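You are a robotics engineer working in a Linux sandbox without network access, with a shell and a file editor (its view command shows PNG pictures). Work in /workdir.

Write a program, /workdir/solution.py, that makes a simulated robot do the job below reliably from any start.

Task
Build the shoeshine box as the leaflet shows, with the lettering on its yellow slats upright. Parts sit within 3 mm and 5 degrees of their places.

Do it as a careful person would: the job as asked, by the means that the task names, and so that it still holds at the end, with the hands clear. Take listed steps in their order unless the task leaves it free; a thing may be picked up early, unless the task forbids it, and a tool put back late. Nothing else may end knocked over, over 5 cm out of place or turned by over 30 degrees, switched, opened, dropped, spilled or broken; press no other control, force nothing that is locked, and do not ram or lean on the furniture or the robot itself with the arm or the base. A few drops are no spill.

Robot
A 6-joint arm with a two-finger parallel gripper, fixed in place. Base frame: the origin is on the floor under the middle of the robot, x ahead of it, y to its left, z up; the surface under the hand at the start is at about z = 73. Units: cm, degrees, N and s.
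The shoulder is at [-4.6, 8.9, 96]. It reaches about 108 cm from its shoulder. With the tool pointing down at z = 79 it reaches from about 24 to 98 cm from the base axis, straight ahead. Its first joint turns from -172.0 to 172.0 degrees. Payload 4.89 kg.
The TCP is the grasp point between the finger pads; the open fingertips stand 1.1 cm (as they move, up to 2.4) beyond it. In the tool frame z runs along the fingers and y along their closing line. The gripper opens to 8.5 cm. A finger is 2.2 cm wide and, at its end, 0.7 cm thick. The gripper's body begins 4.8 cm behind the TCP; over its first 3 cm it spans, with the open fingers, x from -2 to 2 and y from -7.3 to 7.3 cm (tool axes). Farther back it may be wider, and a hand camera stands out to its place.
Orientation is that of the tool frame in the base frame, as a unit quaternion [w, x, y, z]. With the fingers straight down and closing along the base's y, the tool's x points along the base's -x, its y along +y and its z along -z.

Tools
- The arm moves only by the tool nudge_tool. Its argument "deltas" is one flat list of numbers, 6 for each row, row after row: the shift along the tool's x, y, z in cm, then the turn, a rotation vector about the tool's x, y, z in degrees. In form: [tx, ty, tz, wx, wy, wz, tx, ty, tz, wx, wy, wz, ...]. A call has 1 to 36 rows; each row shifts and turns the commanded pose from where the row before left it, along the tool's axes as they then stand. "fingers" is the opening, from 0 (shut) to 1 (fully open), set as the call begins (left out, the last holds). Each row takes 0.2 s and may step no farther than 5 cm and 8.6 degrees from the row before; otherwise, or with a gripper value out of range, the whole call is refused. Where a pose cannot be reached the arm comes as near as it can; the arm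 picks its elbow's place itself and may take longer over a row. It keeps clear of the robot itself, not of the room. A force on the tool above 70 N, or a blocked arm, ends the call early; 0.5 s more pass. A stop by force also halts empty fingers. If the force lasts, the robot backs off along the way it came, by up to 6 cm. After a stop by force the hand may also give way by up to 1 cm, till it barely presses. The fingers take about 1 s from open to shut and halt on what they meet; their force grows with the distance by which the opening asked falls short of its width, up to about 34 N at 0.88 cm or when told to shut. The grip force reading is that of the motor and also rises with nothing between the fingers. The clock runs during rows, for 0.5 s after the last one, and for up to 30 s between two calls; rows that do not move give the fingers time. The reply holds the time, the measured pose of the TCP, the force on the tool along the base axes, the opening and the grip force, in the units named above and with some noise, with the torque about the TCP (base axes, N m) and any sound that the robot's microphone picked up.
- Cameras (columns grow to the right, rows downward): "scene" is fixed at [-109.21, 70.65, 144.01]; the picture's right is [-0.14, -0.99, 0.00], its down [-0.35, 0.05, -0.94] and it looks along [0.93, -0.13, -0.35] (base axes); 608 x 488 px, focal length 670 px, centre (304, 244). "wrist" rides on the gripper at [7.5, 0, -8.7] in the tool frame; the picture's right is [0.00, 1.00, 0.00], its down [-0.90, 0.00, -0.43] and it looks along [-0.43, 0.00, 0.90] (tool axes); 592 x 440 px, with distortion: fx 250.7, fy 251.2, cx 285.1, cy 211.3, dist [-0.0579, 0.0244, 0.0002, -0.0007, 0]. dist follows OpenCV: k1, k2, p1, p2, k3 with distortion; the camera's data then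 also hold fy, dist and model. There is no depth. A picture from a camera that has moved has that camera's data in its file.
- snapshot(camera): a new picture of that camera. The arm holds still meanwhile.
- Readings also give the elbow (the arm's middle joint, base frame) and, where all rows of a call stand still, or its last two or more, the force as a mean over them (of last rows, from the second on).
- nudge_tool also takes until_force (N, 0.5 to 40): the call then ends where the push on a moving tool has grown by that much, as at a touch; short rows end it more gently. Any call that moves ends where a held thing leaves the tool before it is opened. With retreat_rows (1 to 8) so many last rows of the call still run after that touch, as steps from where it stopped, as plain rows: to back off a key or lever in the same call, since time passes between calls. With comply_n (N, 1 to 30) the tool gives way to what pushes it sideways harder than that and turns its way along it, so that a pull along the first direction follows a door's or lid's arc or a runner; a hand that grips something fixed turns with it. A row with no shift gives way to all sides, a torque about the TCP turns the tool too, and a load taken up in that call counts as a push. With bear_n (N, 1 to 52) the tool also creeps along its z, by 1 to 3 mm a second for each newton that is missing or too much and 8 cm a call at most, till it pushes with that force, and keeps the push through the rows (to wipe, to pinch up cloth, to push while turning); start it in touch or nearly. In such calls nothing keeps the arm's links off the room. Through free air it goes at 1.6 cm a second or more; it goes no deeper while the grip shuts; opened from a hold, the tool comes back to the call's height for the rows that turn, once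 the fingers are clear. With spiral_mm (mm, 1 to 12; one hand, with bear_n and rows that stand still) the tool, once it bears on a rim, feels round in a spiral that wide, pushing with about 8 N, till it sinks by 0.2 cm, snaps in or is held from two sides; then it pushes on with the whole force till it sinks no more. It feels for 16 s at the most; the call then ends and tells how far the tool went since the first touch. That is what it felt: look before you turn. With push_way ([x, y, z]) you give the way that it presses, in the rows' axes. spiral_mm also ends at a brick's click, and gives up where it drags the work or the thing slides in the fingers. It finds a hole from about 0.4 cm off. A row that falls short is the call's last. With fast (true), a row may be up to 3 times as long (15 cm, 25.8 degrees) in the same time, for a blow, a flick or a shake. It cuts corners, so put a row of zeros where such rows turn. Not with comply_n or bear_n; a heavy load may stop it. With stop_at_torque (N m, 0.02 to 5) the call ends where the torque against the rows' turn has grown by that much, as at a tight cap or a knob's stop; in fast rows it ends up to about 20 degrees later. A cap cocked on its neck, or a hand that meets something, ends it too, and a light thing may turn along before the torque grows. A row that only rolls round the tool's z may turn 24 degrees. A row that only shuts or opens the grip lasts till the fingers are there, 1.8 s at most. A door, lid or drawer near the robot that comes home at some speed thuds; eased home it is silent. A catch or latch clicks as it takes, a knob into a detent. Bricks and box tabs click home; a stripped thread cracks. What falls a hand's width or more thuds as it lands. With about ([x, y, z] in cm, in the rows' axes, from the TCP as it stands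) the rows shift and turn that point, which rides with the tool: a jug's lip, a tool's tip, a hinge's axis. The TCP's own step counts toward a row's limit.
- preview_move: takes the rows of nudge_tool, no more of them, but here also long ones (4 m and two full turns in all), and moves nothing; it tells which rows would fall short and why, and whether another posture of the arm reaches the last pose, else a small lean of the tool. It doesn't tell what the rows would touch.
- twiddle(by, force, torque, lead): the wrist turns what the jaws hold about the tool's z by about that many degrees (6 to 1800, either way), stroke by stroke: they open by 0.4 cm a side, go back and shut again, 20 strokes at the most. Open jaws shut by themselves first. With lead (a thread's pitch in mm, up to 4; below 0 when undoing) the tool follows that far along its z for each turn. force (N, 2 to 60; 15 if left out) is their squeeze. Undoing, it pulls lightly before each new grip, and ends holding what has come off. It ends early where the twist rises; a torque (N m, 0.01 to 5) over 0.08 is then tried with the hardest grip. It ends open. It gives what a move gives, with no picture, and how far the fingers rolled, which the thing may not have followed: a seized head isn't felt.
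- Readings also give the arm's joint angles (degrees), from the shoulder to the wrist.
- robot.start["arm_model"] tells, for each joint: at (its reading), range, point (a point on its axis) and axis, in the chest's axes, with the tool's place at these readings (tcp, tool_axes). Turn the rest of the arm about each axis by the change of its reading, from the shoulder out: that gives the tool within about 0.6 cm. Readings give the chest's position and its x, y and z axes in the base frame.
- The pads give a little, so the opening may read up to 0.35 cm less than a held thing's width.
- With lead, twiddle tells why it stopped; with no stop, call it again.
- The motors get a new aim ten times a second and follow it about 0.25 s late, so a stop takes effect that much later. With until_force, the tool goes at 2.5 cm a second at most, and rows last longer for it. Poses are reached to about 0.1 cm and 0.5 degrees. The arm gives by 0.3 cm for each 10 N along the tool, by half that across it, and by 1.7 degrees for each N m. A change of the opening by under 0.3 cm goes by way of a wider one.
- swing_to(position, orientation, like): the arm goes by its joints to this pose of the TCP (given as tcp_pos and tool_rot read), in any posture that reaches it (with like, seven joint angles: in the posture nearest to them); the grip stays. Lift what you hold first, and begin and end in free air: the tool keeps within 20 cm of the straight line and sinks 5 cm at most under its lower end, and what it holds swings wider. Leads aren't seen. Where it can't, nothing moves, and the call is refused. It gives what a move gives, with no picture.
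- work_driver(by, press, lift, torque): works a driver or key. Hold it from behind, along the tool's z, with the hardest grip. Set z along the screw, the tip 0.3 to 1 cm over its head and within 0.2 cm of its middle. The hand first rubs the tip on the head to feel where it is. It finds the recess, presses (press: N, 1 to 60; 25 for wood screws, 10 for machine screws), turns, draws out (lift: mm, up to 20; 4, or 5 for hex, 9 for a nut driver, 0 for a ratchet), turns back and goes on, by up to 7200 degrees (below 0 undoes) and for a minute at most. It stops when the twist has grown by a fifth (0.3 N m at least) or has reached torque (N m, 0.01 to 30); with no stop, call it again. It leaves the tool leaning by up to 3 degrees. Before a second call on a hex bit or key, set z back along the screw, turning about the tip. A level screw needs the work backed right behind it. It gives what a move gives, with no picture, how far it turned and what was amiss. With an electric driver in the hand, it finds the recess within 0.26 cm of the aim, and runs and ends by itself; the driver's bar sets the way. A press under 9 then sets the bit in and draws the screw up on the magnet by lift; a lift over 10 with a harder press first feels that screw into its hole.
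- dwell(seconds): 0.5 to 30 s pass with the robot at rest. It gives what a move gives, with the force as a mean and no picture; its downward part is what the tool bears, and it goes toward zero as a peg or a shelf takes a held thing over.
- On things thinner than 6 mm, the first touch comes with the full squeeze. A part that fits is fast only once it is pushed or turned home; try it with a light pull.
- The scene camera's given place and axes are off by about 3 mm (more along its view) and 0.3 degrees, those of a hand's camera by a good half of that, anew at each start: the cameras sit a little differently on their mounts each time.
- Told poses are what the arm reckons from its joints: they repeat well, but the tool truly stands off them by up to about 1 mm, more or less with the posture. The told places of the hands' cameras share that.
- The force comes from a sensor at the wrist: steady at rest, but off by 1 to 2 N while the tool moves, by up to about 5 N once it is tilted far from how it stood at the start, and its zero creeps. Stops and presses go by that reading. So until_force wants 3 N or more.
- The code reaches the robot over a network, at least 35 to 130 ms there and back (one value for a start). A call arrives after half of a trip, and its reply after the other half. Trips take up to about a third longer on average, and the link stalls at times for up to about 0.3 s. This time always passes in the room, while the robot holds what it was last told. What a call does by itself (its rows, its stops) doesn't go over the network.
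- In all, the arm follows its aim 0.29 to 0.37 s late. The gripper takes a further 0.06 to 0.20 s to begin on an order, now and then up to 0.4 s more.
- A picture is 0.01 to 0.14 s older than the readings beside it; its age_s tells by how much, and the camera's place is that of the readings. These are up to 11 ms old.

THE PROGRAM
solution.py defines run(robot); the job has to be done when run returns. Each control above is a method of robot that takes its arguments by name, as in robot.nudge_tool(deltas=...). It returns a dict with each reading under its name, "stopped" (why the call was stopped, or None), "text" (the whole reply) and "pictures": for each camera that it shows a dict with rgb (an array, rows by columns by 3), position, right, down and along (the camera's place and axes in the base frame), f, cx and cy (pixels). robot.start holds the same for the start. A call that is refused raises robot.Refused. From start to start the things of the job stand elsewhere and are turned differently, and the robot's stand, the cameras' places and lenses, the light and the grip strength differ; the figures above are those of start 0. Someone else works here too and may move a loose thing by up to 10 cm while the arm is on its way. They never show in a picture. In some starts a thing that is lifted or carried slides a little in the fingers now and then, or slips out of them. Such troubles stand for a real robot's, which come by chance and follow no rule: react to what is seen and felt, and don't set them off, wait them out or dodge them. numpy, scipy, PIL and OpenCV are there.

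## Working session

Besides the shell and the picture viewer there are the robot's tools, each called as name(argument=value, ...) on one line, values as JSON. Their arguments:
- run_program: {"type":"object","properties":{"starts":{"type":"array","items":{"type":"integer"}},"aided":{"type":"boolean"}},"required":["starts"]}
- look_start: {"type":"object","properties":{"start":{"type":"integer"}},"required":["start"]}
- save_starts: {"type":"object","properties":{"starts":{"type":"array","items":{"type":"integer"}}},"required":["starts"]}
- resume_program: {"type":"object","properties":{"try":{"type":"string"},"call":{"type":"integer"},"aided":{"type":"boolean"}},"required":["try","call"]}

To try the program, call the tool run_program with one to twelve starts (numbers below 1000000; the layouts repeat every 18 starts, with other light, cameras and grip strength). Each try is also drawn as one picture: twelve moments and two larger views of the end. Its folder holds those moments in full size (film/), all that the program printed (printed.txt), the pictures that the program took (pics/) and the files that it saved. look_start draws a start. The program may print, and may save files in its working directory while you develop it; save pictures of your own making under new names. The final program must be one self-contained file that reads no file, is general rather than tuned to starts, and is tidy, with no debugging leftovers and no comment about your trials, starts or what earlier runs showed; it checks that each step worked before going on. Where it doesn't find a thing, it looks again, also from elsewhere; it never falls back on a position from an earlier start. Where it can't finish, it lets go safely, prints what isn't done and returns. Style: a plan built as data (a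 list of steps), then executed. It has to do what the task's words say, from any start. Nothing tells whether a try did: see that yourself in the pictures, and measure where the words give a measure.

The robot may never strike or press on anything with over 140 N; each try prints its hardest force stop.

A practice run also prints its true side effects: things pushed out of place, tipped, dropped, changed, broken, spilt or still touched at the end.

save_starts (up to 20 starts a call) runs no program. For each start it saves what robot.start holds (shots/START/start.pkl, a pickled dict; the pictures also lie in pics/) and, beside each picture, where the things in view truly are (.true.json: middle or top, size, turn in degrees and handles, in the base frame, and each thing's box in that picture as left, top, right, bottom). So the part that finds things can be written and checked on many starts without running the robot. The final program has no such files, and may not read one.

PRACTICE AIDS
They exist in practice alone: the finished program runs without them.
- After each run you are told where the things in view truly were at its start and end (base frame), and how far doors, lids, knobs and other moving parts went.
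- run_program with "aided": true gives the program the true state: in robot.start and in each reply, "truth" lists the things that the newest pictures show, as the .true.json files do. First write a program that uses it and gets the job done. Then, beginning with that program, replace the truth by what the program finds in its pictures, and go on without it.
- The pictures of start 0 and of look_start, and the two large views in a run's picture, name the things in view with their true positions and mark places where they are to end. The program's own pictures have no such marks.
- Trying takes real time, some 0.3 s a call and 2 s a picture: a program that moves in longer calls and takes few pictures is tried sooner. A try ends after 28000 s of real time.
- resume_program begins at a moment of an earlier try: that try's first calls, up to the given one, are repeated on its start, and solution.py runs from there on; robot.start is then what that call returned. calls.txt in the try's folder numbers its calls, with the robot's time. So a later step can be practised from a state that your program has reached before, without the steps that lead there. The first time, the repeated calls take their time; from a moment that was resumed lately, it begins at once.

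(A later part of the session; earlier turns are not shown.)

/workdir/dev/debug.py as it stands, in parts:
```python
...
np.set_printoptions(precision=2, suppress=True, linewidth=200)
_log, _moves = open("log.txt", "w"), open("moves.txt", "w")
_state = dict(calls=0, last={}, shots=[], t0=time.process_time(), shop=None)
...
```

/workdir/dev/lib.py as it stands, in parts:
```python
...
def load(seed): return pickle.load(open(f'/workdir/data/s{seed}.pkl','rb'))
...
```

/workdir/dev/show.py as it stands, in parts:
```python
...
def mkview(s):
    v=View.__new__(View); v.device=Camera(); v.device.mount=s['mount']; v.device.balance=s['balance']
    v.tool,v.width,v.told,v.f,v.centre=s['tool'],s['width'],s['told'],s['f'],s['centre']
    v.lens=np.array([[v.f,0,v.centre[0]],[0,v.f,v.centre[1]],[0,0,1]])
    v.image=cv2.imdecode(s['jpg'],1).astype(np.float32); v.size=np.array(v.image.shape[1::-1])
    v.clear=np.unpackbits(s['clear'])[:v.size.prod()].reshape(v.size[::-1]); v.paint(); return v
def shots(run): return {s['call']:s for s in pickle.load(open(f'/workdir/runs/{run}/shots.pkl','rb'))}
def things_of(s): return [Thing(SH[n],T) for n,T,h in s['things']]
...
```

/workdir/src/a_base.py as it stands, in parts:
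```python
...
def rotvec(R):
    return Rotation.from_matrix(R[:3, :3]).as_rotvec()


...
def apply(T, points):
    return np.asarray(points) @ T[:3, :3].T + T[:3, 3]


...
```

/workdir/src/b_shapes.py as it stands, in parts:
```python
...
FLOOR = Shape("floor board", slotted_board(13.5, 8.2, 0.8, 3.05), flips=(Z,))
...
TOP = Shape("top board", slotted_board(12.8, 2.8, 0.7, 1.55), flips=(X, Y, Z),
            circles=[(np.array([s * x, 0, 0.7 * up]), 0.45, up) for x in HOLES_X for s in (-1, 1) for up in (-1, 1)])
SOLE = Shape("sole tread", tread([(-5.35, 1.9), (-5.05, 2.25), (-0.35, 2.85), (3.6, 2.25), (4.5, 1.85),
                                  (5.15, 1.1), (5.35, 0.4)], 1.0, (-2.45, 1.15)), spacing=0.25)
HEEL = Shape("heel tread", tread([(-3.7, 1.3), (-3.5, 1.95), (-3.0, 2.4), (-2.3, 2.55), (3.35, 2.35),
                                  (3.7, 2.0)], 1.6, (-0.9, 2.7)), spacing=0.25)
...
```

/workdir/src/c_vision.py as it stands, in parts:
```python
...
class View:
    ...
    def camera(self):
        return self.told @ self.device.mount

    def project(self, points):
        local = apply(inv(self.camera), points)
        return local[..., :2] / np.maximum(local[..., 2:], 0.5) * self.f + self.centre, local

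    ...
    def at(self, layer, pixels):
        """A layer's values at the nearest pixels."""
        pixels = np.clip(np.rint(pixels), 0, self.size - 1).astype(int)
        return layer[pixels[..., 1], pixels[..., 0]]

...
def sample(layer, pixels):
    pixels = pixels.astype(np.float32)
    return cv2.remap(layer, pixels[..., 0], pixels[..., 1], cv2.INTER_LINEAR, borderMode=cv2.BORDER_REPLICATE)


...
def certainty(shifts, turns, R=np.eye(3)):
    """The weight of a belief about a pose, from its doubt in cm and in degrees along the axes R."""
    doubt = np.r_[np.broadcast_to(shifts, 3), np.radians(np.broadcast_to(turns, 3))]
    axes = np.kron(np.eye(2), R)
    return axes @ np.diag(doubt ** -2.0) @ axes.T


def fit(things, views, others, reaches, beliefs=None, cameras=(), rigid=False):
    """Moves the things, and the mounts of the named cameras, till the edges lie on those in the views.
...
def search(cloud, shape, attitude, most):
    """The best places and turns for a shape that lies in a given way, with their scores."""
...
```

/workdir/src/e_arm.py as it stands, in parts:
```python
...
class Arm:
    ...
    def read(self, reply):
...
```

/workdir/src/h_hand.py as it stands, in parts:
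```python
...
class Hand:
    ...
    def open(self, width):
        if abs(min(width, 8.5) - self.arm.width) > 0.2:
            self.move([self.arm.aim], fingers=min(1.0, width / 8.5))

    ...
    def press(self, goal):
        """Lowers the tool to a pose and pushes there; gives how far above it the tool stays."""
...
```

```bash
cd /workdir && for s in 38 39 41; do echo "====== $s"; awk '/sole tread JOB|sole tread:/{f=1} f' runs/015_start$s/log.txt | cut -c1-150 | grep -v "^ \|STOP" | head -48; done; grep -h cpu runs/015*/log.txt
```

```text
====== 38
[447] sole tread JOB insert sole tread [42.2 74.  74.6] tilt 2 cost 0.0 w 5.7 7.7 slant 2 0s
[452]   confirm sole tread [(0.8, 216)] [0.   0.03 0.  ] [-0.1  0.   0.2]
[455]   confirm sole tread [(0.8, 201)] [0.01 0.06 0.02] [-0. -0. -0.]
[459]   closed 5.72 [-0.12 -0.72  0.16] [ 0.04 -0.04 -0.05]
[462]   load [(0.6, 145), (0.79, 52)] [-0.02  0.04  0.05] [ 0.8 -0.2  0.5] bite 0.7
[467]   load [(0.6, 146), (0.74, 45)] [-0.03 -0.15 -0.07] [ 0.4 -0.1 -0.2] bite 0.77
[467]   box 0.55 469.0 [-0.04  0.01  0.01] [-0.  -0.   0.1]
[473]   press 1.1 [-1.55 -1.76 11.14] [-0.01  0.04  0.01]
[476]   sits sole tread False [(0.59, 142), (0.69, 43)] [-0.06 -0.06  1.12] [-1.4  0.6 -0.3]
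[480]   load [(0.56, 140), (0.77, 49)] [ 0.04 -0.01  0.01] [0.4 0.  0.1] bite 0.76
[486]   press 1.1 [-1.77 -1.81 11.27] [-0.03  0.03  0.03]
[489]   sits sole tread False [(0.61, 141), (0.71, 42)] [-0.02 -0.    1.12] [-1.4  0.2 -0.3]
[493] TRUTH sole tread [36.3, 46.5, 95.7] 171.0 0 off [ 0.21  0.16 -0.51]
[495] TRUTH sole tread [41.6, 39.7, 95.7] -99.0 0 off [-0.12  0.25 -0.5 ]
[497] TRUTH sole tread [48.4, 44.9, 95.6] -9.0 0 off [-0.21 -0.14 -0.55]
[498]   box 0.37 2774.0 [0.03 0.04 0.01] [ 0.  -0.1 -0.1]
[498]   box 0.37 2774.0 [-0.  0. -0.] [ 0.  0. -0.]
[499] TRUTH sole tread [36.4, 47.8, 95.6] 161.0 2 off [ 0.19  0.14 -0.56]
[502]   load [(0.57, 144), (0.67, 58)] [-0.04  0.05  0.44] [0.  0.5 1.1] bite 0.32
[502]   box 0.53 506.0 [-0.03 -0.   -0.  ] [-0.1  0.   0. ]
[509]   press 1.14 [-1.06 -1.73 11.52] [-0.05  0.1   0.02]
[512]   sits sole tread False [(0.65, 145), (0.81, 56)] [-0.01 -0.07  1.12] [-1.1 -0.  -0.6]
[516]   load [(0.63, 146), (0.73, 58)] [ 0.05 -0.03  0.  ] [0.1 0.1 0. ] bite 0.31
[516]   box 0.52 499.0 [-0.01 -0.01 -0.  ] [ 0.  0. -0.]
[523]   press 1.12 [-1.74 -1.58 10.81] [-0.02  0.02  0.02]
[526]   sits sole tread False [(0.65, 145), (0.85, 57)] [0.02 0.01 1.1 ] [-0.4  0.  -0.4]
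[530]   load [(0.63, 145), (0.72, 63)] [-0.06 -0.    0.01] [-0.1 -0.1 -0.1] bite 0.3
[530]   box 0.53 496.0 [ 0.03 -0.01  0.01] [-0.  0.  0.]
[539]   press 1.1 [-1.82 -1.88 10.91] [-0.05 -0.02  0.  ]
[542]   sits sole tread False [(0.58, 143), (0.85, 57)] [ 0.21 -0.04  1.07] [ 0.   0.4 -0.5]
[546]   load [(0.62, 145), (0.75, 61)] [-0.    0.01 -0.  ] [0.1 0.2 0. ] bite 0.3
[546]   box 0.55 499.0 [-0.    0.01 -0.01] [-0.  0. -0.]
[554]   press 1.12 [-1.47 -1.58 11.31] [-0.05  0.02  0.01]
[557]   sits sole tread False [(0.64, 144), (0.77, 58)] [-0.05 -0.14  1.12] [-0.7 -0.2 -0.5]
[561]   load [(0.65, 144), (0.64, 60)] [-0.04 -0.01 -0.02] [ 0.2 -0.4 -0.1] bite 0.33
[561]   box 0.54 497.0 [-0.   -0.    0.01] [ 0. -0. -0.]
[567]   press 1.14 [-1.71 -1.73 11.07] [-0.02  0.01  0.02]
[570]   sits sole tread False [(0.64, 145), (0.73, 57)] [0.06 0.19 1.1 ] [-1.  -0.1 -0.4]
[571] NOTE sole tread: the sole tread does not go into its seat
[571]   let_go
[571]   set_down
[576]   load [(0.58, 148), (0.78, 56)] [0.04 0.13 0.15] [-1.1 -1.4  0.6] bite 0.19
[583]   confirm sole tread [(0.79, 212)] [-0.05 -0.05  0.02] [ 0.  -0.3 -0.2]
[592] sole tread JOB insert sole tread [42.2 74.  74.6] tilt 2 cost 0.0 w 5.7 7.7 slant 2 0s
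[595]   confirm sole tread [(0.82, 216)] [ 0.01 -0.01  0.02] [0.  0.1 0. ]
[598]   confirm sole tread [(0.82, 201)] [ 0.    0.03 -0.02] [-0.1 -0.1 -0. ]
[602]   closed 5.72 [-0.06 -0.55  0.08] [0.09 0.05 0.  ]
[605]   load [(0.58, 146), (0.82, 47)] [ 0.03 -0.    0.1 ] [ 0.7 -1.1 -0.3] bite 0.71
====== 39
[422] sole tread JOB insert sole tread [55.6 68.9 74. ] tilt 8 cost 0.0 w 5.7 7.7 slant 8 0s
[426]   confirm sole tread [(0.64, 216)] [ 0.01 -0.01 -0.05] [0.2 0.4 1.6]
[429]   confirm sole tread [(0.62, 201)] [-0.05  0.   -0.05] [0.1 0.1 0.2]
[433]   closed 5.72 [ 0.3  -0.53  0.27] [-0.01  0.06 -0.03]
[434] TRUTH sole tread [55.7, 68.8, 80.2] 135.0 0 off [ 0.11 -0.17  0.3 ]
[436]   load [(0.57, 138), (0.78, 49)] [-0.1  -0.09 -0.3 ] [0.2 6.5 0.2] bite 1.03
[440]   load [(0.46, 134), (0.74, 39)] [ 0.13  0.01 -0.05] [-0.5  0.6  0.5] bite 1.07
[448]   press 1.12 [-1.   -1.73 10.59] [-0.07  0.07  0.  ]
[451]   sits sole tread False [(0.58, 135), (0.85, 44)] [0.03 0.02 1.12] [-0.1 -0.1  1.1]
[455]   load [(0.46, 134), (0.81, 40)] [-0.01 -0.   -0.02] [-0.4  0.3  0.1] bite 1.1
[464]   press 1.16 [-0.53 -2.31 10.9 ] [0.07 0.1  0.02]
[467]   sits sole tread False [(0.54, 134), (0.84, 44)] [ 0.12 -0.01  1.14] [-0.1 -0.3  1. ]
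[469] TRUTH sole tread [46.0, 57.0, 96.1] 86.0 7 off [-0.01 -0.29 -0.14]
[473] TRUTH sole tread [45.0, 44.8, 96.1] -95.0 7 off [-0.11  0.19 -0.13]
[475] TRUTH sole tread [51.7, 50.3, 96.1] -5.0 7 off [-0.24 -0.14 -0.11]
[476]   box 0.35 2775.0 [ 0.05 -0.01 -0.01] [-0.   0.1 -0. ]
[476]   box 0.35 2775.0 [ 0.05 -0.01 -0.01] [-0.   0.1 -0. ]
[476]   box 0.35 2775.0 [ 0.05 -0.01 -0.01] [-0.   0.1 -0. ]
[476]   box 0.35 2776.0 [ 0.05 -0.01 -0.01] [-0.   0.1 -0. ]
[476]   box 0.31 2909.0 [ 0.06 -0.01 -0.01] [  0.1  -0.1 180. ]
[477] TRUTH sole tread [39.5, 51.4, 96.1] 177.0 0 off [ 0.28  0.05 -0.16]
[481]   load [(0.4, 134), (0.77, 43)] [ 0.02  0.03 -0.01] [-0.3 -0.  -0.5] bite 1.11
[487]   press 1.16 [-0.74 -1.76 11.32] [0.01 0.06 0.  ]
[490]   sits sole tread False [(0.5, 134), (0.85, 43)] [ 0.07 -0.02  1.15] [-0.5  0.1 -0.3]
[494]   load [(0.42, 135), (0.79, 42)] [-0.03  0.04  0.01] [ 0.   0.1 -0.3] bite 1.1
[503]   press 1.18 [-0.73 -0.01 10.89] [0.09 0.03 0.02]
[506]   sits sole tread False [(0.58, 134), (0.86, 43)] [-0.07 -0.03  1.11] [-0.4  0.2 -0.8]
[510]   load [(0.44, 134), (0.78, 41)] [ 0.01 -0.02  0.  ] [ 0.2  0.1 -0.3] bite 1.1
[518]   press 1.16 [-0.74 -2.24 11.1 ] [ 0.02  0.09 -0.02]
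[521]   sits sole tread False [(0.51, 133), (0.85, 38)] [ 0.15 -0.06  1.16] [ 0.2  0.2 -0.9]
[525]   load [(0.45, 133), (0.8, 40)] [ 0.02  0.01 -0.01] [-0.1 -0.3  0.3] bite 1.11
[531]   press 1.17 [-0.62 -2.11 11.48] [0.03 0.11 0.  ]
[534]   sits sole tread False [(0.53, 135), (0.78, 45)] [ 0.08 -0.25  1.09] [-0.2 -0.6 -0.9]
[538]   load [(0.43, 134), (0.75, 40)] [-0.01  0.    0.01] [-0.   0.3 -0. ] bite 1.1
[547]   press 1.17 [-0.99 -2.4  11.07] [ 0.03  0.05 -0.02]
[550]   sits sole tread False [(0.55, 134), (0.82, 45)] [-0.01  0.09  1.15] [-0.2  0.1 -0. ]
[551] NOTE sole tread: the sole tread does not go into its seat
[551]   let_go
[551]   set_down
[555]   load [(0.58, 133), (0.84, 47)] [-0.14 -0.    0.08] [-0.   0.2 -0.2] bite 1.01
[565]   confirm sole tread [(0.68, 193)] [-0.14 -0.02  0.11] [ 1.3  1.4 -0.4]
[574]   loose sole tread False [(0.71, 156), (0.72, 49), (0.61, 35), (0.66, 163)] [ 0.25 -0.15  0.06] [4.1 3.6 0.2]
[574] sole tread JOB insert sole tread [55.7 68.7 74.1] tilt 1 cost 0.0 w 5.7 7.7 slant 1 0s
[578]   confirm sole tread [(0.68, 216)] [-0.08 -0.03  0.06] [-0.2 -0.3 -0.1]
[581]   confirm sole tread [(0.7, 201)] [-0.01 -0.    0.04] [-0.2 -0.1 -0.2]
[585]   closed 5.72 [ 0.45 -0.64  0.65] [-0.02  0.08 -0.04]
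[588]   load [(0.61, 147), (0.82, 52)] [-0.   -0.07 -0.01] [-0.   0.4  0.2] bite 0.77
[592]   load [(0.47, 146), (0.82, 50)] [ 0.15 -0.01 -0.1 ] [-0.3 -0.4  0.2] bite 0.87
====== 41
[417] sole tread JOB insert sole tread [47.9 61.4 74.5] tilt 8 cost 0.0 w 5.7 7.7 slant 8 0s
[421]   confirm sole tread [(0.69, 216)] [-0.09  0.13  0.03] [-0.1 -0.4 -0.6]
[423] TRUTH sole tread [53.2, 64.0, 74.2] -165.0 0 off [ 5.39  2.48 -0.35]
[424]   confirm sole tread [(0.01, 201)] [ 0. -0. -0.] [ 0.  0. -0.]
[424] NOTE sole tread: the sole tread is not where it was
[424]   let_go
[425] TRUTH sole tread [53.9, 64.4, 74.2] -166.0 0 off [99. 99. 99.]
[434] NOTE iews, room.things, least) if lost else []):
IndexError: index 43 is out of bounds for axis 1 with size 41

[434] cpu 47 pictures 113
[579] cpu 68 pictures 161
[457] cpu 44 pictures 121
[831] cpu 84 pictures 238
[672] cpu 67 pictures 179
[424] cpu 46 pictures 113
[434] cpu 47 pictures 113
[718] cpu 85 pictures 199
[737] cpu 68 pictures 199
```

```bash
cd /workdir && python3 dev/show.py 015_start38 466 467 475 476 -z; for s in 36 37 38 39 40 42; do echo $s $(awk '/heel tread JOB/{f=1} f' runs/015_start$s/log.txt | grep press | awk '{print $3}'); done
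```

```text
36 -0.04 1.12 1.1 1.12 0.01
37 -0.1 -0.05
38 -0.02 1.1 1.1 1.14 1.12 1.1 1.12 1.14 1.17 1.14 1.14 1.13 1.14 1.13 1.1 1.1 1.12 1.09 0.01
39 0.0 1.12 1.16 1.16 1.18 1.16 1.17 1.17 1.2 1.16 1.15 0.06
40 0.0 -0.02
42 0.07 1.14 1.12 1.15 0.06
```

View /workdir/v/show.png

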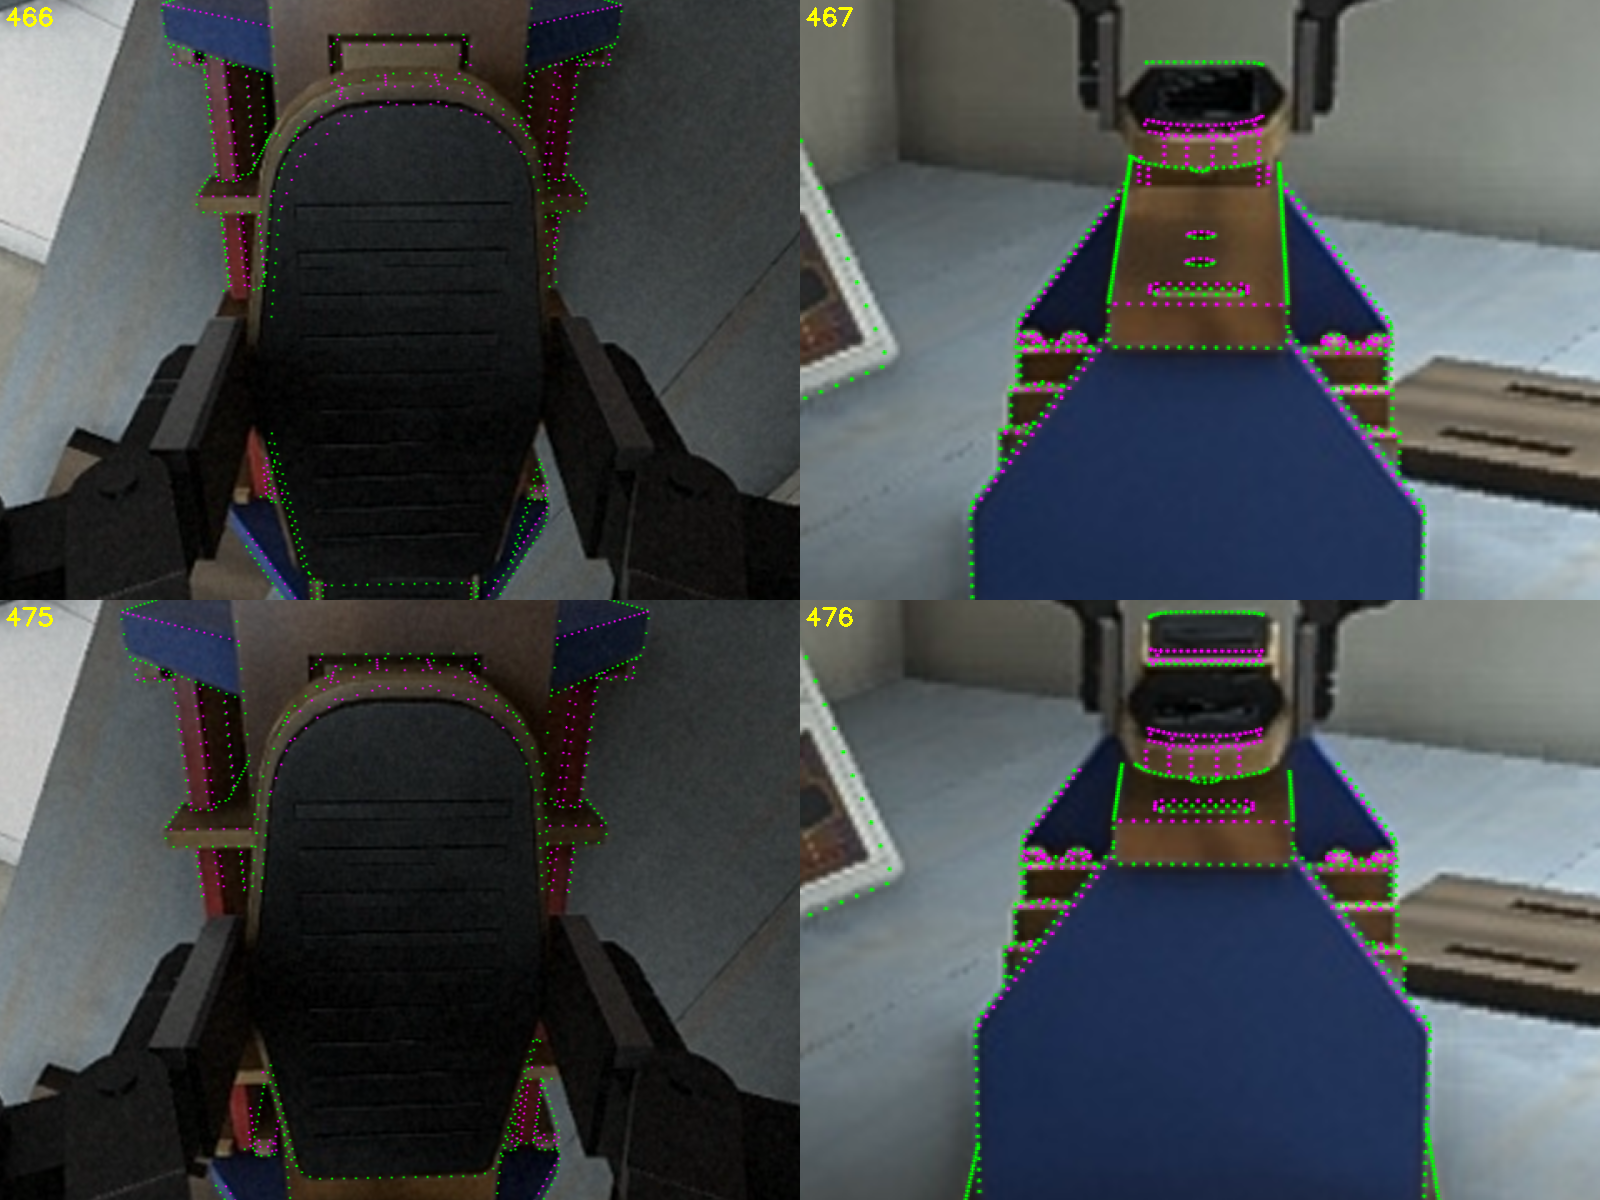

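```bash
cd /workdir && python3 - <<'EOF'
import json
for t in json.load(open('shots/4/pics/000_scene.true.json')) if False else []: pass
import glob
f=sorted(glob.glob('shots/4/pics/*true.json'))
d=json.load(open(f[0]))
for t in (d if isinstance(d,list) else d.get('things',d)): print({k:v for k,v in t.items() if k in('name','size','centre','tilt')})
EOF
cat > dev/t6.py <<'EOF'
import sys; sys.argv=sys.argv[:1]; __name__='x'
exec(open('/workdir/dev/show.py').read())
rows=[]
for run in (36,37,38,39,40,42):
    S=shots(f'015_start{run}'); cs=[c for c in S if S[c]['camera']=='wrist'][-5:]
    views=[mkview(S[c]) for c in cs]; things=things_of(S[cs[-1]])
    top=[t for t in things if t.shape is TOP][0]; fl=[t for t in things if t.shape is FLOOR][0]; T0=top.T
    fit([top],views,things,(2.5,1.5,1.5),{top:(top.T,certainty(0.2,1))})
    print(run,(inv(T0)@top.T)[:3,3],np.degrees(rotvec(inv(T0)@top.T)))
    for sh in (SOLE,HEEL):
        t=[t for t in things if t.shape is sh][0]; fit([t],views,things,(2.5,1.5,1.5),{t:(t.T,certainty(0.3,3))})
        M=inv(top.T)@t.T; print('   ',sh.name,M[:3,3],np.degrees(rotvec(M)))
    rows.append((top.T,views))
def rect(x0,x1,h,sel):
    xs,ys=np.meshgrid(np.arange(x0,x1,0.0125),np.arange(3.4,-3.4,-0.0125)); acc=0;w=0
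    for T,views in rows:
        for v in views:
            P=apply(T,np.stack([xs,ys,0*xs+0.7+h],-1)); e=apply(inv(T),v.camera[:3,3])
            if not sel(e): continue
            px=v.project(P)[0]; im=sample(v.image*np.float32(v.device.balance),px); ok=v.at(v.clear,px)[...,None]
            acc=acc+im*ok/np.percentile(im,90); w=w+ok
    im=np.uint8(np.clip(acc/np.maximum(w,1),0,1)**0.7*255)[...,::-1].copy()
    for x in np.arange(np.ceil(x0),x1): 
        u=int((x-x0)/0.0125); im[::6,u]=(0,255,0); cv2.putText(im,str(int(x)),(u+2,12),0,0.4,(0,255,255))
    for y in range(-3,4): im[int((3.4-y)/0.0125),::6]=(0,255,0)
    return im
cv2.imwrite('/workdir/v/a.png',np.vstack([np.hstack([rect(0.3,12.6,h,lambda e:True),rect(-11,-2.4,h+0.6,lambda e:True)]) for h in (1.0,1.3)]))
EOF
python3 dev/t6.py
```

```text
{'name': 'floor board', 'centre': [33.1, 36.0, 73.8], 'size': [27.0, 16.4, 1.6], 'tilt': 0}
{'name': 'end panel', 'centre': [42.9, 20.4, 81.4], 'size': [2.0, 14.8, 16.1], 'tilt': 0}
{'name': 'end panel', 'centre': [48.2, 15.1, 81.4], 'size': [2.0, 14.8, 16.1], 'tilt': 0}
{'name': 'yellow slat', 'centre': [20.4, 46.7, 74.7], 'size': [20.7, 0.8, 3.5], 'tilt': 0}
{'name': 'notched slat', 'centre': [8.9, 58.7, 75.2], 'size': [20.7, 0.8, 3.5], 'tilt': 0}
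{'name': 'yellow slat', 'centre': [12.4, 52.5, 75.2], 'size': [20.7, 0.8, 3.5], 'tilt': 0}
{'name': 'notched slat', 'centre': [5.9, 65.8, 74.7], 'size': [20.7, 0.8, 3.5], 'tilt': 0}
{'name': 'divider', 'centre': [54.7, 33.9, 77.6], 'size': [0.6, 13.8, 8.2], 'tilt': 0}
{'name': 'divider', 'centre': [58.1, 30.5, 77.6], 'size': [0.6, 13.8, 8.2], 'tilt': 0}
{'name': 'divider', 'centre': [61.5, 27.2, 77.6], 'size': [0.6, 13.8, 8.2], 'tilt': 0}
{'name': 'top board', 'centre': [2.6, 69.8, 75.1], 'size': [25.6, 5.6, 1.4], 'tilt': 0}
{'name': 'sole tread', 'centre': [43.3, 52.7, 74.2], 'size': [10.7, 5.7, 2.4], 'tilt': 0}
{'name': 'heel tread', 'centre': [16.1, 82.9, 74.6], 'size': [7.4, 5.1, 3.0], 'tilt': 3}
{'name': 'leaflet', 'centre': [59.6, 61.2, 86.3], 'size': [42.0, 19.3, 26.5], 'tilt': 0}
36 [-0.076  0.003 -0.032] [-0.141 -0.011 -0.171]
    sole tread [6.625 0.008 0.707] [ 0.317 -0.06  -0.242]
    heel tread [-6.67  -0.011  0.716] [ 0.508  0.398 -0.295]
37 [-0.111 -0.016  0.02 ] [-0.36   0.048  0.067]
    sole tread [ 6.618 -0.009  0.691] [ 0.627 -0.429 -0.693]
    heel tread [-6.657  0.037  0.685] [ 0.977 -0.222 -0.124]
38 [-0.02  -0.012 -0.021] [-0.078  0.11  -0.049]
    sole tread [6.601 0.004 0.687] [ 0.25  -0.148  0.002]
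    heel tread [-6.686 -0.068  0.665] [-0.673 -0.194 -0.39 ]
39 [-0.031  0.014 -0.029] [-0.317 -0.133  0.102]
    sole tread [ 6.587 -0.065  0.688] [-0.069 -0.07  -0.016]
    heel tread [-6.77  -0.024  0.77 ] [-0.008 -0.63  -0.108]
40 [ 0.007  0.028 -0.025] [-0.091 -0.07  -0.078]
    sole tread [ 6.59  -0.024  0.679] [ 0.091 -0.131 -0.066]
    heel tread [-6.716 -0.045  0.702] [-0.248  0.503  1.351]
42 [-0.051 -0.003 -0.052] [ 0.041  0.008 -0.096]
    sole tread [ 6.62  -0.     0.707] [ 0.16  -0.159 -0.695]
    heel tread [-6.704 -0.012  0.695] [ 0.514 -0.08   0.73 ]
```

View /workdir/v/a.png

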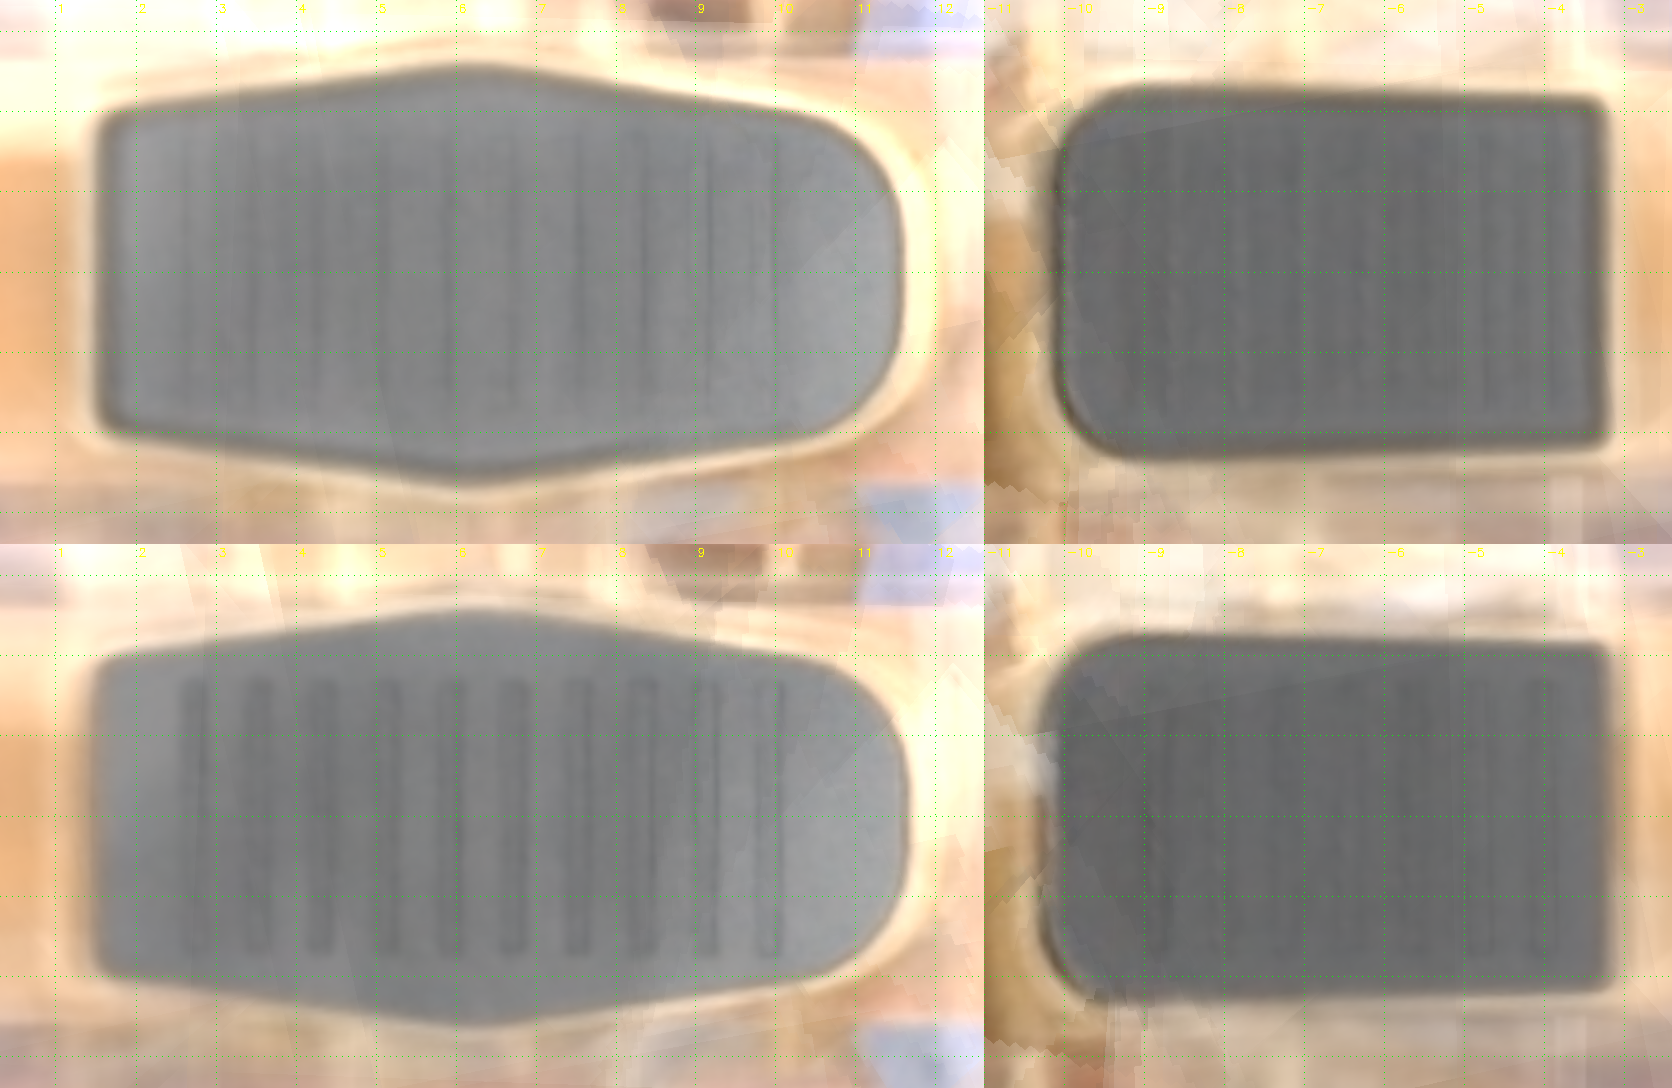

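```bash
cd /workdir && for f in runs/01[0-5]*/moves.txt; do grep -B3 -H "left the tool" $f | cut -c1-150 | sed 's/runs.//; s/moves.txt//' ; done | head -60; grep -A9 "left the tool" runs/015_start42/log.txt runs/015_start37/log.txt | cut -d- -f2- | cut -c1-150 | head -50
```

```text
0.4, -0.4]
[270] TRUTH divider [73.6, 31.6, 77.6] -45.0 0 off [-2.19  4.68 -0.01]
[271] NOTE first divider: the divider slipped out of the fingers
[271]   let_go
[281]   found divider [73.5 31.5 77.6] 135 up [0. 0. 1.] 0.84
[281] first divider JOB insert divider [73.5 31.5 77.6] tilt 0 cost 2.3 w 0.6 2.6 slant 0 1s
[285]   confirm divider [(0.85, 96)] [-0.   -0.    0.02] [-0.  -0.2  0.1]
[288]   confirm divider [(0.86, 82)] [0.01 0.01 0.01] [ 0.   0.1 -0.1]
[292]   closed 0.59 [-0.38  0.04  0.34] [ 0.03  0.02 -0.  ]
[295]   load [(0.55, 33), (0.87, 81)] [0.   0.02 0.02] [ 0.1 -0.2  0. ] bite 1.66
-
0.1, -0.3]
[589] NOTE sole tread: the sole tread slipped out of the fingers
[589]   let_go
[599]   found sole tread [40.5 82.1 74. ] -51 up [ 0.   -0.03  1.  ] 0.79
[599] sole tread JOB insert sole tread [40.5 82.1 74. ] tilt 2 cost 0.0 w 5.7 7.7 slant 2 0s
[602]   confirm sole tread [(0.77, 216)] [ 0.03 -0.06  0.15] [ 0.3  0.3 -0.1]
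[605]   confirm sole tread [(0.78, 201)] [ 0.   -0.01  0.03] [ 0.1  0.1 -0.2]
[609]   closed 5.73 [-0.13  0.23  0.64] [-0.05  0.03  0.02]
[612]   load [(0.66, 146), (0.82, 63)] [-0.    0.07  0.02] [ 0.1 -0.5  0.5] bite 0.8
1.1, 1.0, -1.7]
[613] TRUTH sole tread [39.4, 80.5, 74.2] -53.0 0 off [ -0.37   2.74 -22.19]
[614] NOTE sole tread: the sole tread slipped out of the fingers
[614]   let_go
[624]   found sole tread [39.4 80.4 74.1] -53 up [0.   0.03 1.  ] 0.75
[624] sole tread JOB insert sole tread [39.4 80.4 74.1] tilt 2 cost 0.0 w 5.7 7.7 slant 2 0s
[628]   confirm sole tread [(0.75, 216)] [ 0.04 -0.09  0.14] [ 0.1  0.4 -0. ]
[631]   confirm sole tread [(0.78, 201)] [ 0.02 -0.02  0.04] [ 0.   0.1 -0.2]
[635]   closed 5.73 [-0.22 -0.06  0.62] [-0.06  0.07 -0.05]
[638]   load [(0.69, 147), (0.82, 56)] [0.01 0.07 0.03] [-1.1 -0.7  0.5] bite 0.73
-
0.7, 0.7, -0.7]
[342] NOTE top board: the top board slipped out of the fingers
[342]   let_go
[352]   found top board [ 0.6 76.4 74.6] 10 up [ 0.07 -0.    1.  ] 0.86
[352] top board JOB insert top board [ 0.6 76.4 74.6] tilt 4 cost 0.0 w 5.6 7.6 slant 4 0s
[356]   confirm top board [(0.94, 209)] [-0.03  0.01  0.04] [-0.1 -0.   0. ]
[359]   confirm top board [(0.95, 177)] [ 0.    0.03 -0.03] [ 0.1 -0.1  0. ]
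[363]   closed 5.6 [-0.54  0.41  0.29] [-0.07  0.02 -0.14]
[366]   load [(0.9, 72), (0.93, 92)] [-0.01 -0.06 -0.  ] [ 0.4 -0.4 -0.1] bite 1.07
[367] TRUTH top board [34.6, 48.6, 95.8] 173.0 0 off [-0.07  0.06 -0.41]
```

```bash
cd /workdir && python3 - <<'EOF'
import re,glob,collections
import numpy as np
conf=collections.defaultdict(list); sits=collections.defaultdict(list); press=collections.defaultdict(list)
for f in sorted(glob.glob('runs/015*/log.txt')):
    cur=None
    for l in open(f):
        m=re.search(r'\] (.*) JOB',l)
        if m: cur=m.group(1)
        m=re.search(r'confirm (.*?) \[\(([\d.]+), (\d+)',l)
        if m: conf[m.group(1)].append(float(m.group(2)))
        m=re.search(r'press (\S+)',l)
        if m and 'sole' not in cur: press[cur.split(' ',1)[1]].append(m.group(1))
        m=re.search(r'sits (.*?) (True|False) (\[.*?\)\]) (\[.*?\]) (\[.*?\])',l)
        if m and m.group(2)=='False' and 'sole' not in m.group(1): print(f[5:16],l[:200].strip())
for k,v in conf.items(): print(k,np.sort(v)[[0,1,2,len(v)//2,-1]])
for k,v in press.items(): print(k,*v)
EOF
grep -h "TRUTH" runs/015*/log.txt | wc -l; grep -H "  box\|loose" runs/015*/log.txt | cut -c10-170 | awk '$4<0.47 || $3=="loose"' | head -40
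```

```text
015_start38 [354]   sits top board False [(0.83, 87), (0.78, 94)] [-0.05 -0.04  0.37] [ 4.4 -1.6  0.1]
015_start38 [370]   sits top board False [(0.89, 89), (0.82, 94)] [-0.14 -0.01  0.32] [ 4.9 -1.7  0.1]
yellow slat [0.79 0.8  0.82 0.93 0.95]
end panel [0.49 0.5  0.5  0.57 0.7 ]
notched slat [0.82 0.83 0.84 0.91 0.93]
divider [0.72 0.73 0.74 0.85 0.9 ]
top board [0.84 0.84 0.84 0.93 0.95]
heel tread [0.01 0.49 0.5  0.59 0.89]
sole tread [0.01 0.62 0.62 0.78 0.85]
end panel -0.08 -0.05 -0.08 -0.0 -0.03 -0.06 -0.08 -0.04 -0.05 -0.03 -0.12 -0.09 -0.08 -0.03 -0.05 -0.03
yellow slat -0.06 -0.08 0.36 0.03 -0.16 -0.03 0.09 0.01 -0.07 -0.04 -0.09 -0.08 -0.03 -0.1 -0.03 -0.07
notched slat -0.02 -0.07 -0.02 0.01 0.0 -0.05 -0.0 -0.04 -0.05 -0.03 -0.12 -0.03 0.0 -0.06 -0.06 -0.09
divider -0.06 -0.03 -0.02 -0.03 -0.01 0.08 -0.04 0.04 -0.01 -0.06 -0.03 0.04 -0.04 -0.07 -0.03 -0.02 -0.15 -0.01 0.01 0.0 0.06 0.0 0.02 -0.02
board -0.01 -0.01 0.29 0.25 0.01 -0.37 -0.02 -0.0 -0.01 0.01
tread -0.04 -0.1 -0.02 0.0 0.0 -0.04 0.07
38
```

```bash
cd /workdir && for f in runs/01[4-5]*/moves.txt; do grep -B2 -H "left" $f | cut -c1-150 | sed 's/runs.//; s/moves.txt//' ; done | head -40; grep -h "left the" runs/015*/log.txt | cut -c1-150; echo; sed -n '/top board JOB/,/heel tread JOB/p' runs/015_start38/log.txt | cut -c1-170; grep -h TRUTH runs/015*/log.txt | grep -v tread | cut -c1-100
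```

```text
014_start28/-64 127.2 1 {'fingers': 0.0} [58.5, 11.84, 88.37] [0.2, -0.11, 0.16] [-0.01, -0.08, 0.05] 1.19 
014_start28/-65 128.6 3 {} [58.5, 11.84, 88.36] [0.2, -0.16, 0.2] [-0.02, -0.08, 0.03] 1.19 
014_start28/:66 130.7 8 {} [58.44, 11.86, 93.31] [0.4, -0.2, -0.7] [0.01, 0.0, 0.02] 0.0 stopped in row 8: the held thing left the too
015_start37/-339 664.6 1 {'fingers': 0.0} [0.35, 76.42, 76.03] [-0.71, 0.09, 0.58] [-0.04, -0.05, -0.03] 5.6 
015_start37/-340 666.0 3 {} [0.35, 76.42, 76.03] [-0.67, 0.23, 0.58] [-0.01, -0.13, 0.02] 5.6 
015_start37/:341 668.4 8 {} [0.39, 76.46, 81.99] [-0.7, 0.7, -0.7] [-0.09, -0.1, -0.03] 0.0 stopped in row 8: the held thing left the to
015_start42/-268 500.5 1 {'fingers': 0.0} [74.69, 32.72, 82.51] [-0.26, -0.07, 0.28] [-0.04, -0.04, 0.01] 0.59 
015_start42/-269 501.8 3 {} [74.69, 32.72, 82.51] [-0.15, 0.03, 0.13] [-0.02, -0.02, -0.01] 0.59 
015_start42/:270 504.2 8 {} [74.63, 32.73, 88.5] [0.3, -0.4, -0.4] [0.06, 0.03, 0.01] 0.0 stopped in row 8: the held thing left the too
--
015_start42/-586 1096.4 1 {'fingers': 0.0} [40.62, 82.28, 76.34] [-0.12, 0.08, 0.29] [0.01, -0.05, 0.0] 5.73 
015_start42/-587 1097.6 3 {} [40.62, 82.28, 76.34] [-0.12, 0.11, 0.31] [0.0, -0.02, 0.01] 5.73 
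015_start42/:588 1100.5 8 {} [40.64, 82.27, 82.36] [0.0, -0.1, -0.3] [0.02, -0.01, 0.0] 0.0 stopped in row 8: the held thing left the to
--
015_start42/-609 1145.2 3 {} [40.36, 82.33, 76.18] [-0.13, 0.23, 0.64] [-0.08, -0.07, 0.0] 5.73 
015_start42/-610 1147.4 8 {} [40.36, 82.34, 82.19] [-0.9, -0.1, -0.6] [0.01, -0.14, 0.0] 5.73 
015_start42/:613 1150.2 30 {} [39.65, 78.17, 98.37] [-1.1, 1.0, -1.7] [-0.12, -0.14, 0.01] 0.0 stopped in row 10: the held thing left th
[341] STOP  stopped in row 8: the held thing left the tool; th [0.39, 76.46, 81.99] [-0.7, 0.7, -0.7]
[270] STOP  stopped in row 8: the held thing left the tool; th [74.63, 32.73, 88.5] [0.3, -0.4, -0.4]
[588] STOP  stopped in row 8: the held thing left the tool; th [40.64, 82.27, 82.36] [0.0, -0.1, -0.3]
[613] STOP {'heard': 'thud'} stopped in row 10: the held thing left the tool; t [39.65, 78.17, 98.37] [-1.1, 1.0, -1.7]

[323] top board JOB insert top board [ 8.5 75.9 74.7] tilt 16 cost 1.8 w 5.6 7.9 slant 8 0s
[329]   confirm top board [(0.93, 220)] [-0.07  0.05  0.06] [ 0.2 -0.2  0. ]
[332]   confirm top board [(0.94, 190)] [-0.   -0.01 -0.02] [ 0. -0. -0.]
[336]   closed 5.67 [ 0.05 -0.05 -0.24] [-0.01 -0.05 -0.01]
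[339]   load [(0.79, 82), (0.67, 97)] [-0.    0.08  0.04] [0.5 0.2 0.1] bite 0.74
[344]   load [(0.77, 85), (0.65, 84)] [-0.1  -0.16  0.02] [-0.4  0.   0. ] bite 0.72
[348] STOP  stopped in row 10: the force on the tool changed b [42.3, 45.8, 91.05] [0.2, 0.3, 1.0]
[351]   press 0.29 [-1.13 -0.49  8.87] [-0.27  0.12 -0.01]
[354]   sits top board False [(0.83, 87), (0.78, 94)] [-0.05 -0.04  0.37] [ 4.4 -1.6  0.1]
[358]   load [(0.79, 84), (0.65, 85)] [-0.    0.04 -0.01] [-0.8 -0.3  0. ] bite 0.73
[364] STOP  stopped in row 10: the force on the tool changed b [42.33, 45.84, 91.01] [-0.1, 0.0, 0.7]
[367]   press 0.25 [-0.96 -0.31  8.81] [-0.26  0.07  0.01]
[370]   sits top board False [(0.89, 89), (0.82, 94)] [-0.14 -0.01  0.32] [ 4.9 -1.7  0.1]
[379]   box 0.21 2336.0 [-0.05 -0.   -0.02] [-0.  -0.1 -0. ]
[379]   box 0.21 2336.0 [-0.05 -0.   -0.02] [-0.  -0.1 -0. ]
[379]   box 0.21 2336.0 [-0.05 -0.   -0.02] [-0.  -0.1 -0. ]
[379]   box 0.21 2336.0 [-0.05 -0.   -0.02] [-0.  -0.1 -0. ]
[379]   box 0.21 2336.0 [-0.05 -0.   -0.02] [ -0.1   0.1 180. ]
[379]   box 0.21 2336.0 [-0.05 -0.   -0.02] [ -0.1   0.1 180. ]
[379]   box 0.21 2336.0 [-0.05 -0.   -0.02] [-0.  -0.1 -0. ]
[401]   box 0.39 8698.0 [-0.01 -0.01 -0.02] [-0.  -0.1 -0. ]
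[401]   box 0.39 8698.0 [-0.01 -0.01 -0.02] [-0.  -0.1 -0. ]
[401]   box 0.39 8698.0 [-0.01 -0.01 -0.02] [-0.  -0.1 -0. ]
[406]   load [(0.81, 86), (0.78, 90)] [ 0.08 -0.05  0.21] [-0.6 -0.  -0.1] bite 0.52
[412]   press 0.01 [-1.06 -1.15  9.34] [-0.19 -0.05  0.01]
[417]   box 0.53 631.0 [-0.06  0.01 -0.01] [ 0.   0.  -0.1]
[417]   sits top board True [(0.87, 167), (0.84, 202)] [-0.02 -0.05  0.01] [ 0.2 -0.3  0.1]
[417] heel tread JOB insert heel tread [50.1 66.5 74.5] tilt 2 cost 0.0 w 5.0 7.0 slant 2 0s
[44] TRUTH yellow slat [39.9, 52.0, 74.2] 35.0 57 off [-0.01 -0.1  -0.31]
[51] TRUTH yellow slat [40.5, 51.2, 74.8] 35.0 11 off [ 0.53 -0.88  0.67]
[211] TRUTH notched slat [32.4, 46.8, 95.6] -159.0 2 off [-0.08  0.09 -0.33]
[367] TRUTH top board [34.6, 48.6, 95.8] 173.0 0 off [-0.07  0.06 -0.41]
[97] TRUTH yellow slat [43.3, 54.9, 95.3] -162.0 3 off [-0.07 -0.03 -0.56]
[103] TRUTH yellow slat [44.6, 51.5, 86.7] 162.0 0 off [ 0.09  0.06 -0.47]
[106] TRUTH end panel [52.1, 42.7, 81.4] 163.0 3 off [-0.39  0.1   0.04]
[106] TRUTH yellow slat [44.1, 51.8, 85.5] 163.0 1 off [ 0.05  0.13 -0.45]
[110] TRUTH yellow slat [44.2, 51.6, 78.8] 162.0 14 off [0.03 0.07 0.83]
[169] TRUTH notched slat [36.6, 31.2, 95.5] -140.0 0 off [-0.02  0.06 -0.46]
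[307] TRUTH divider [38.9, 35.7, 97.3] 163.0 0 off [-0.15 -0.02 -0.6 ]
[47] TRUTH yellow slat [51.6, 41.2, 74.2] -33.0 58 off [ 0.13  0.23 -0.36]
[54] TRUTH yellow slat [51.1, 40.4, 74.7] -33.0 0 off [-0.44 -0.7   0.55]
[270] TRUTH divider [73.6, 31.6, 77.6] -45.0 0 off [-2.19  4.68 -0.01]
[32] TRUTH notched slat [5.8, 67.1, 74.8] 45.0 0 off [-0.11  0.05  0.66]
```

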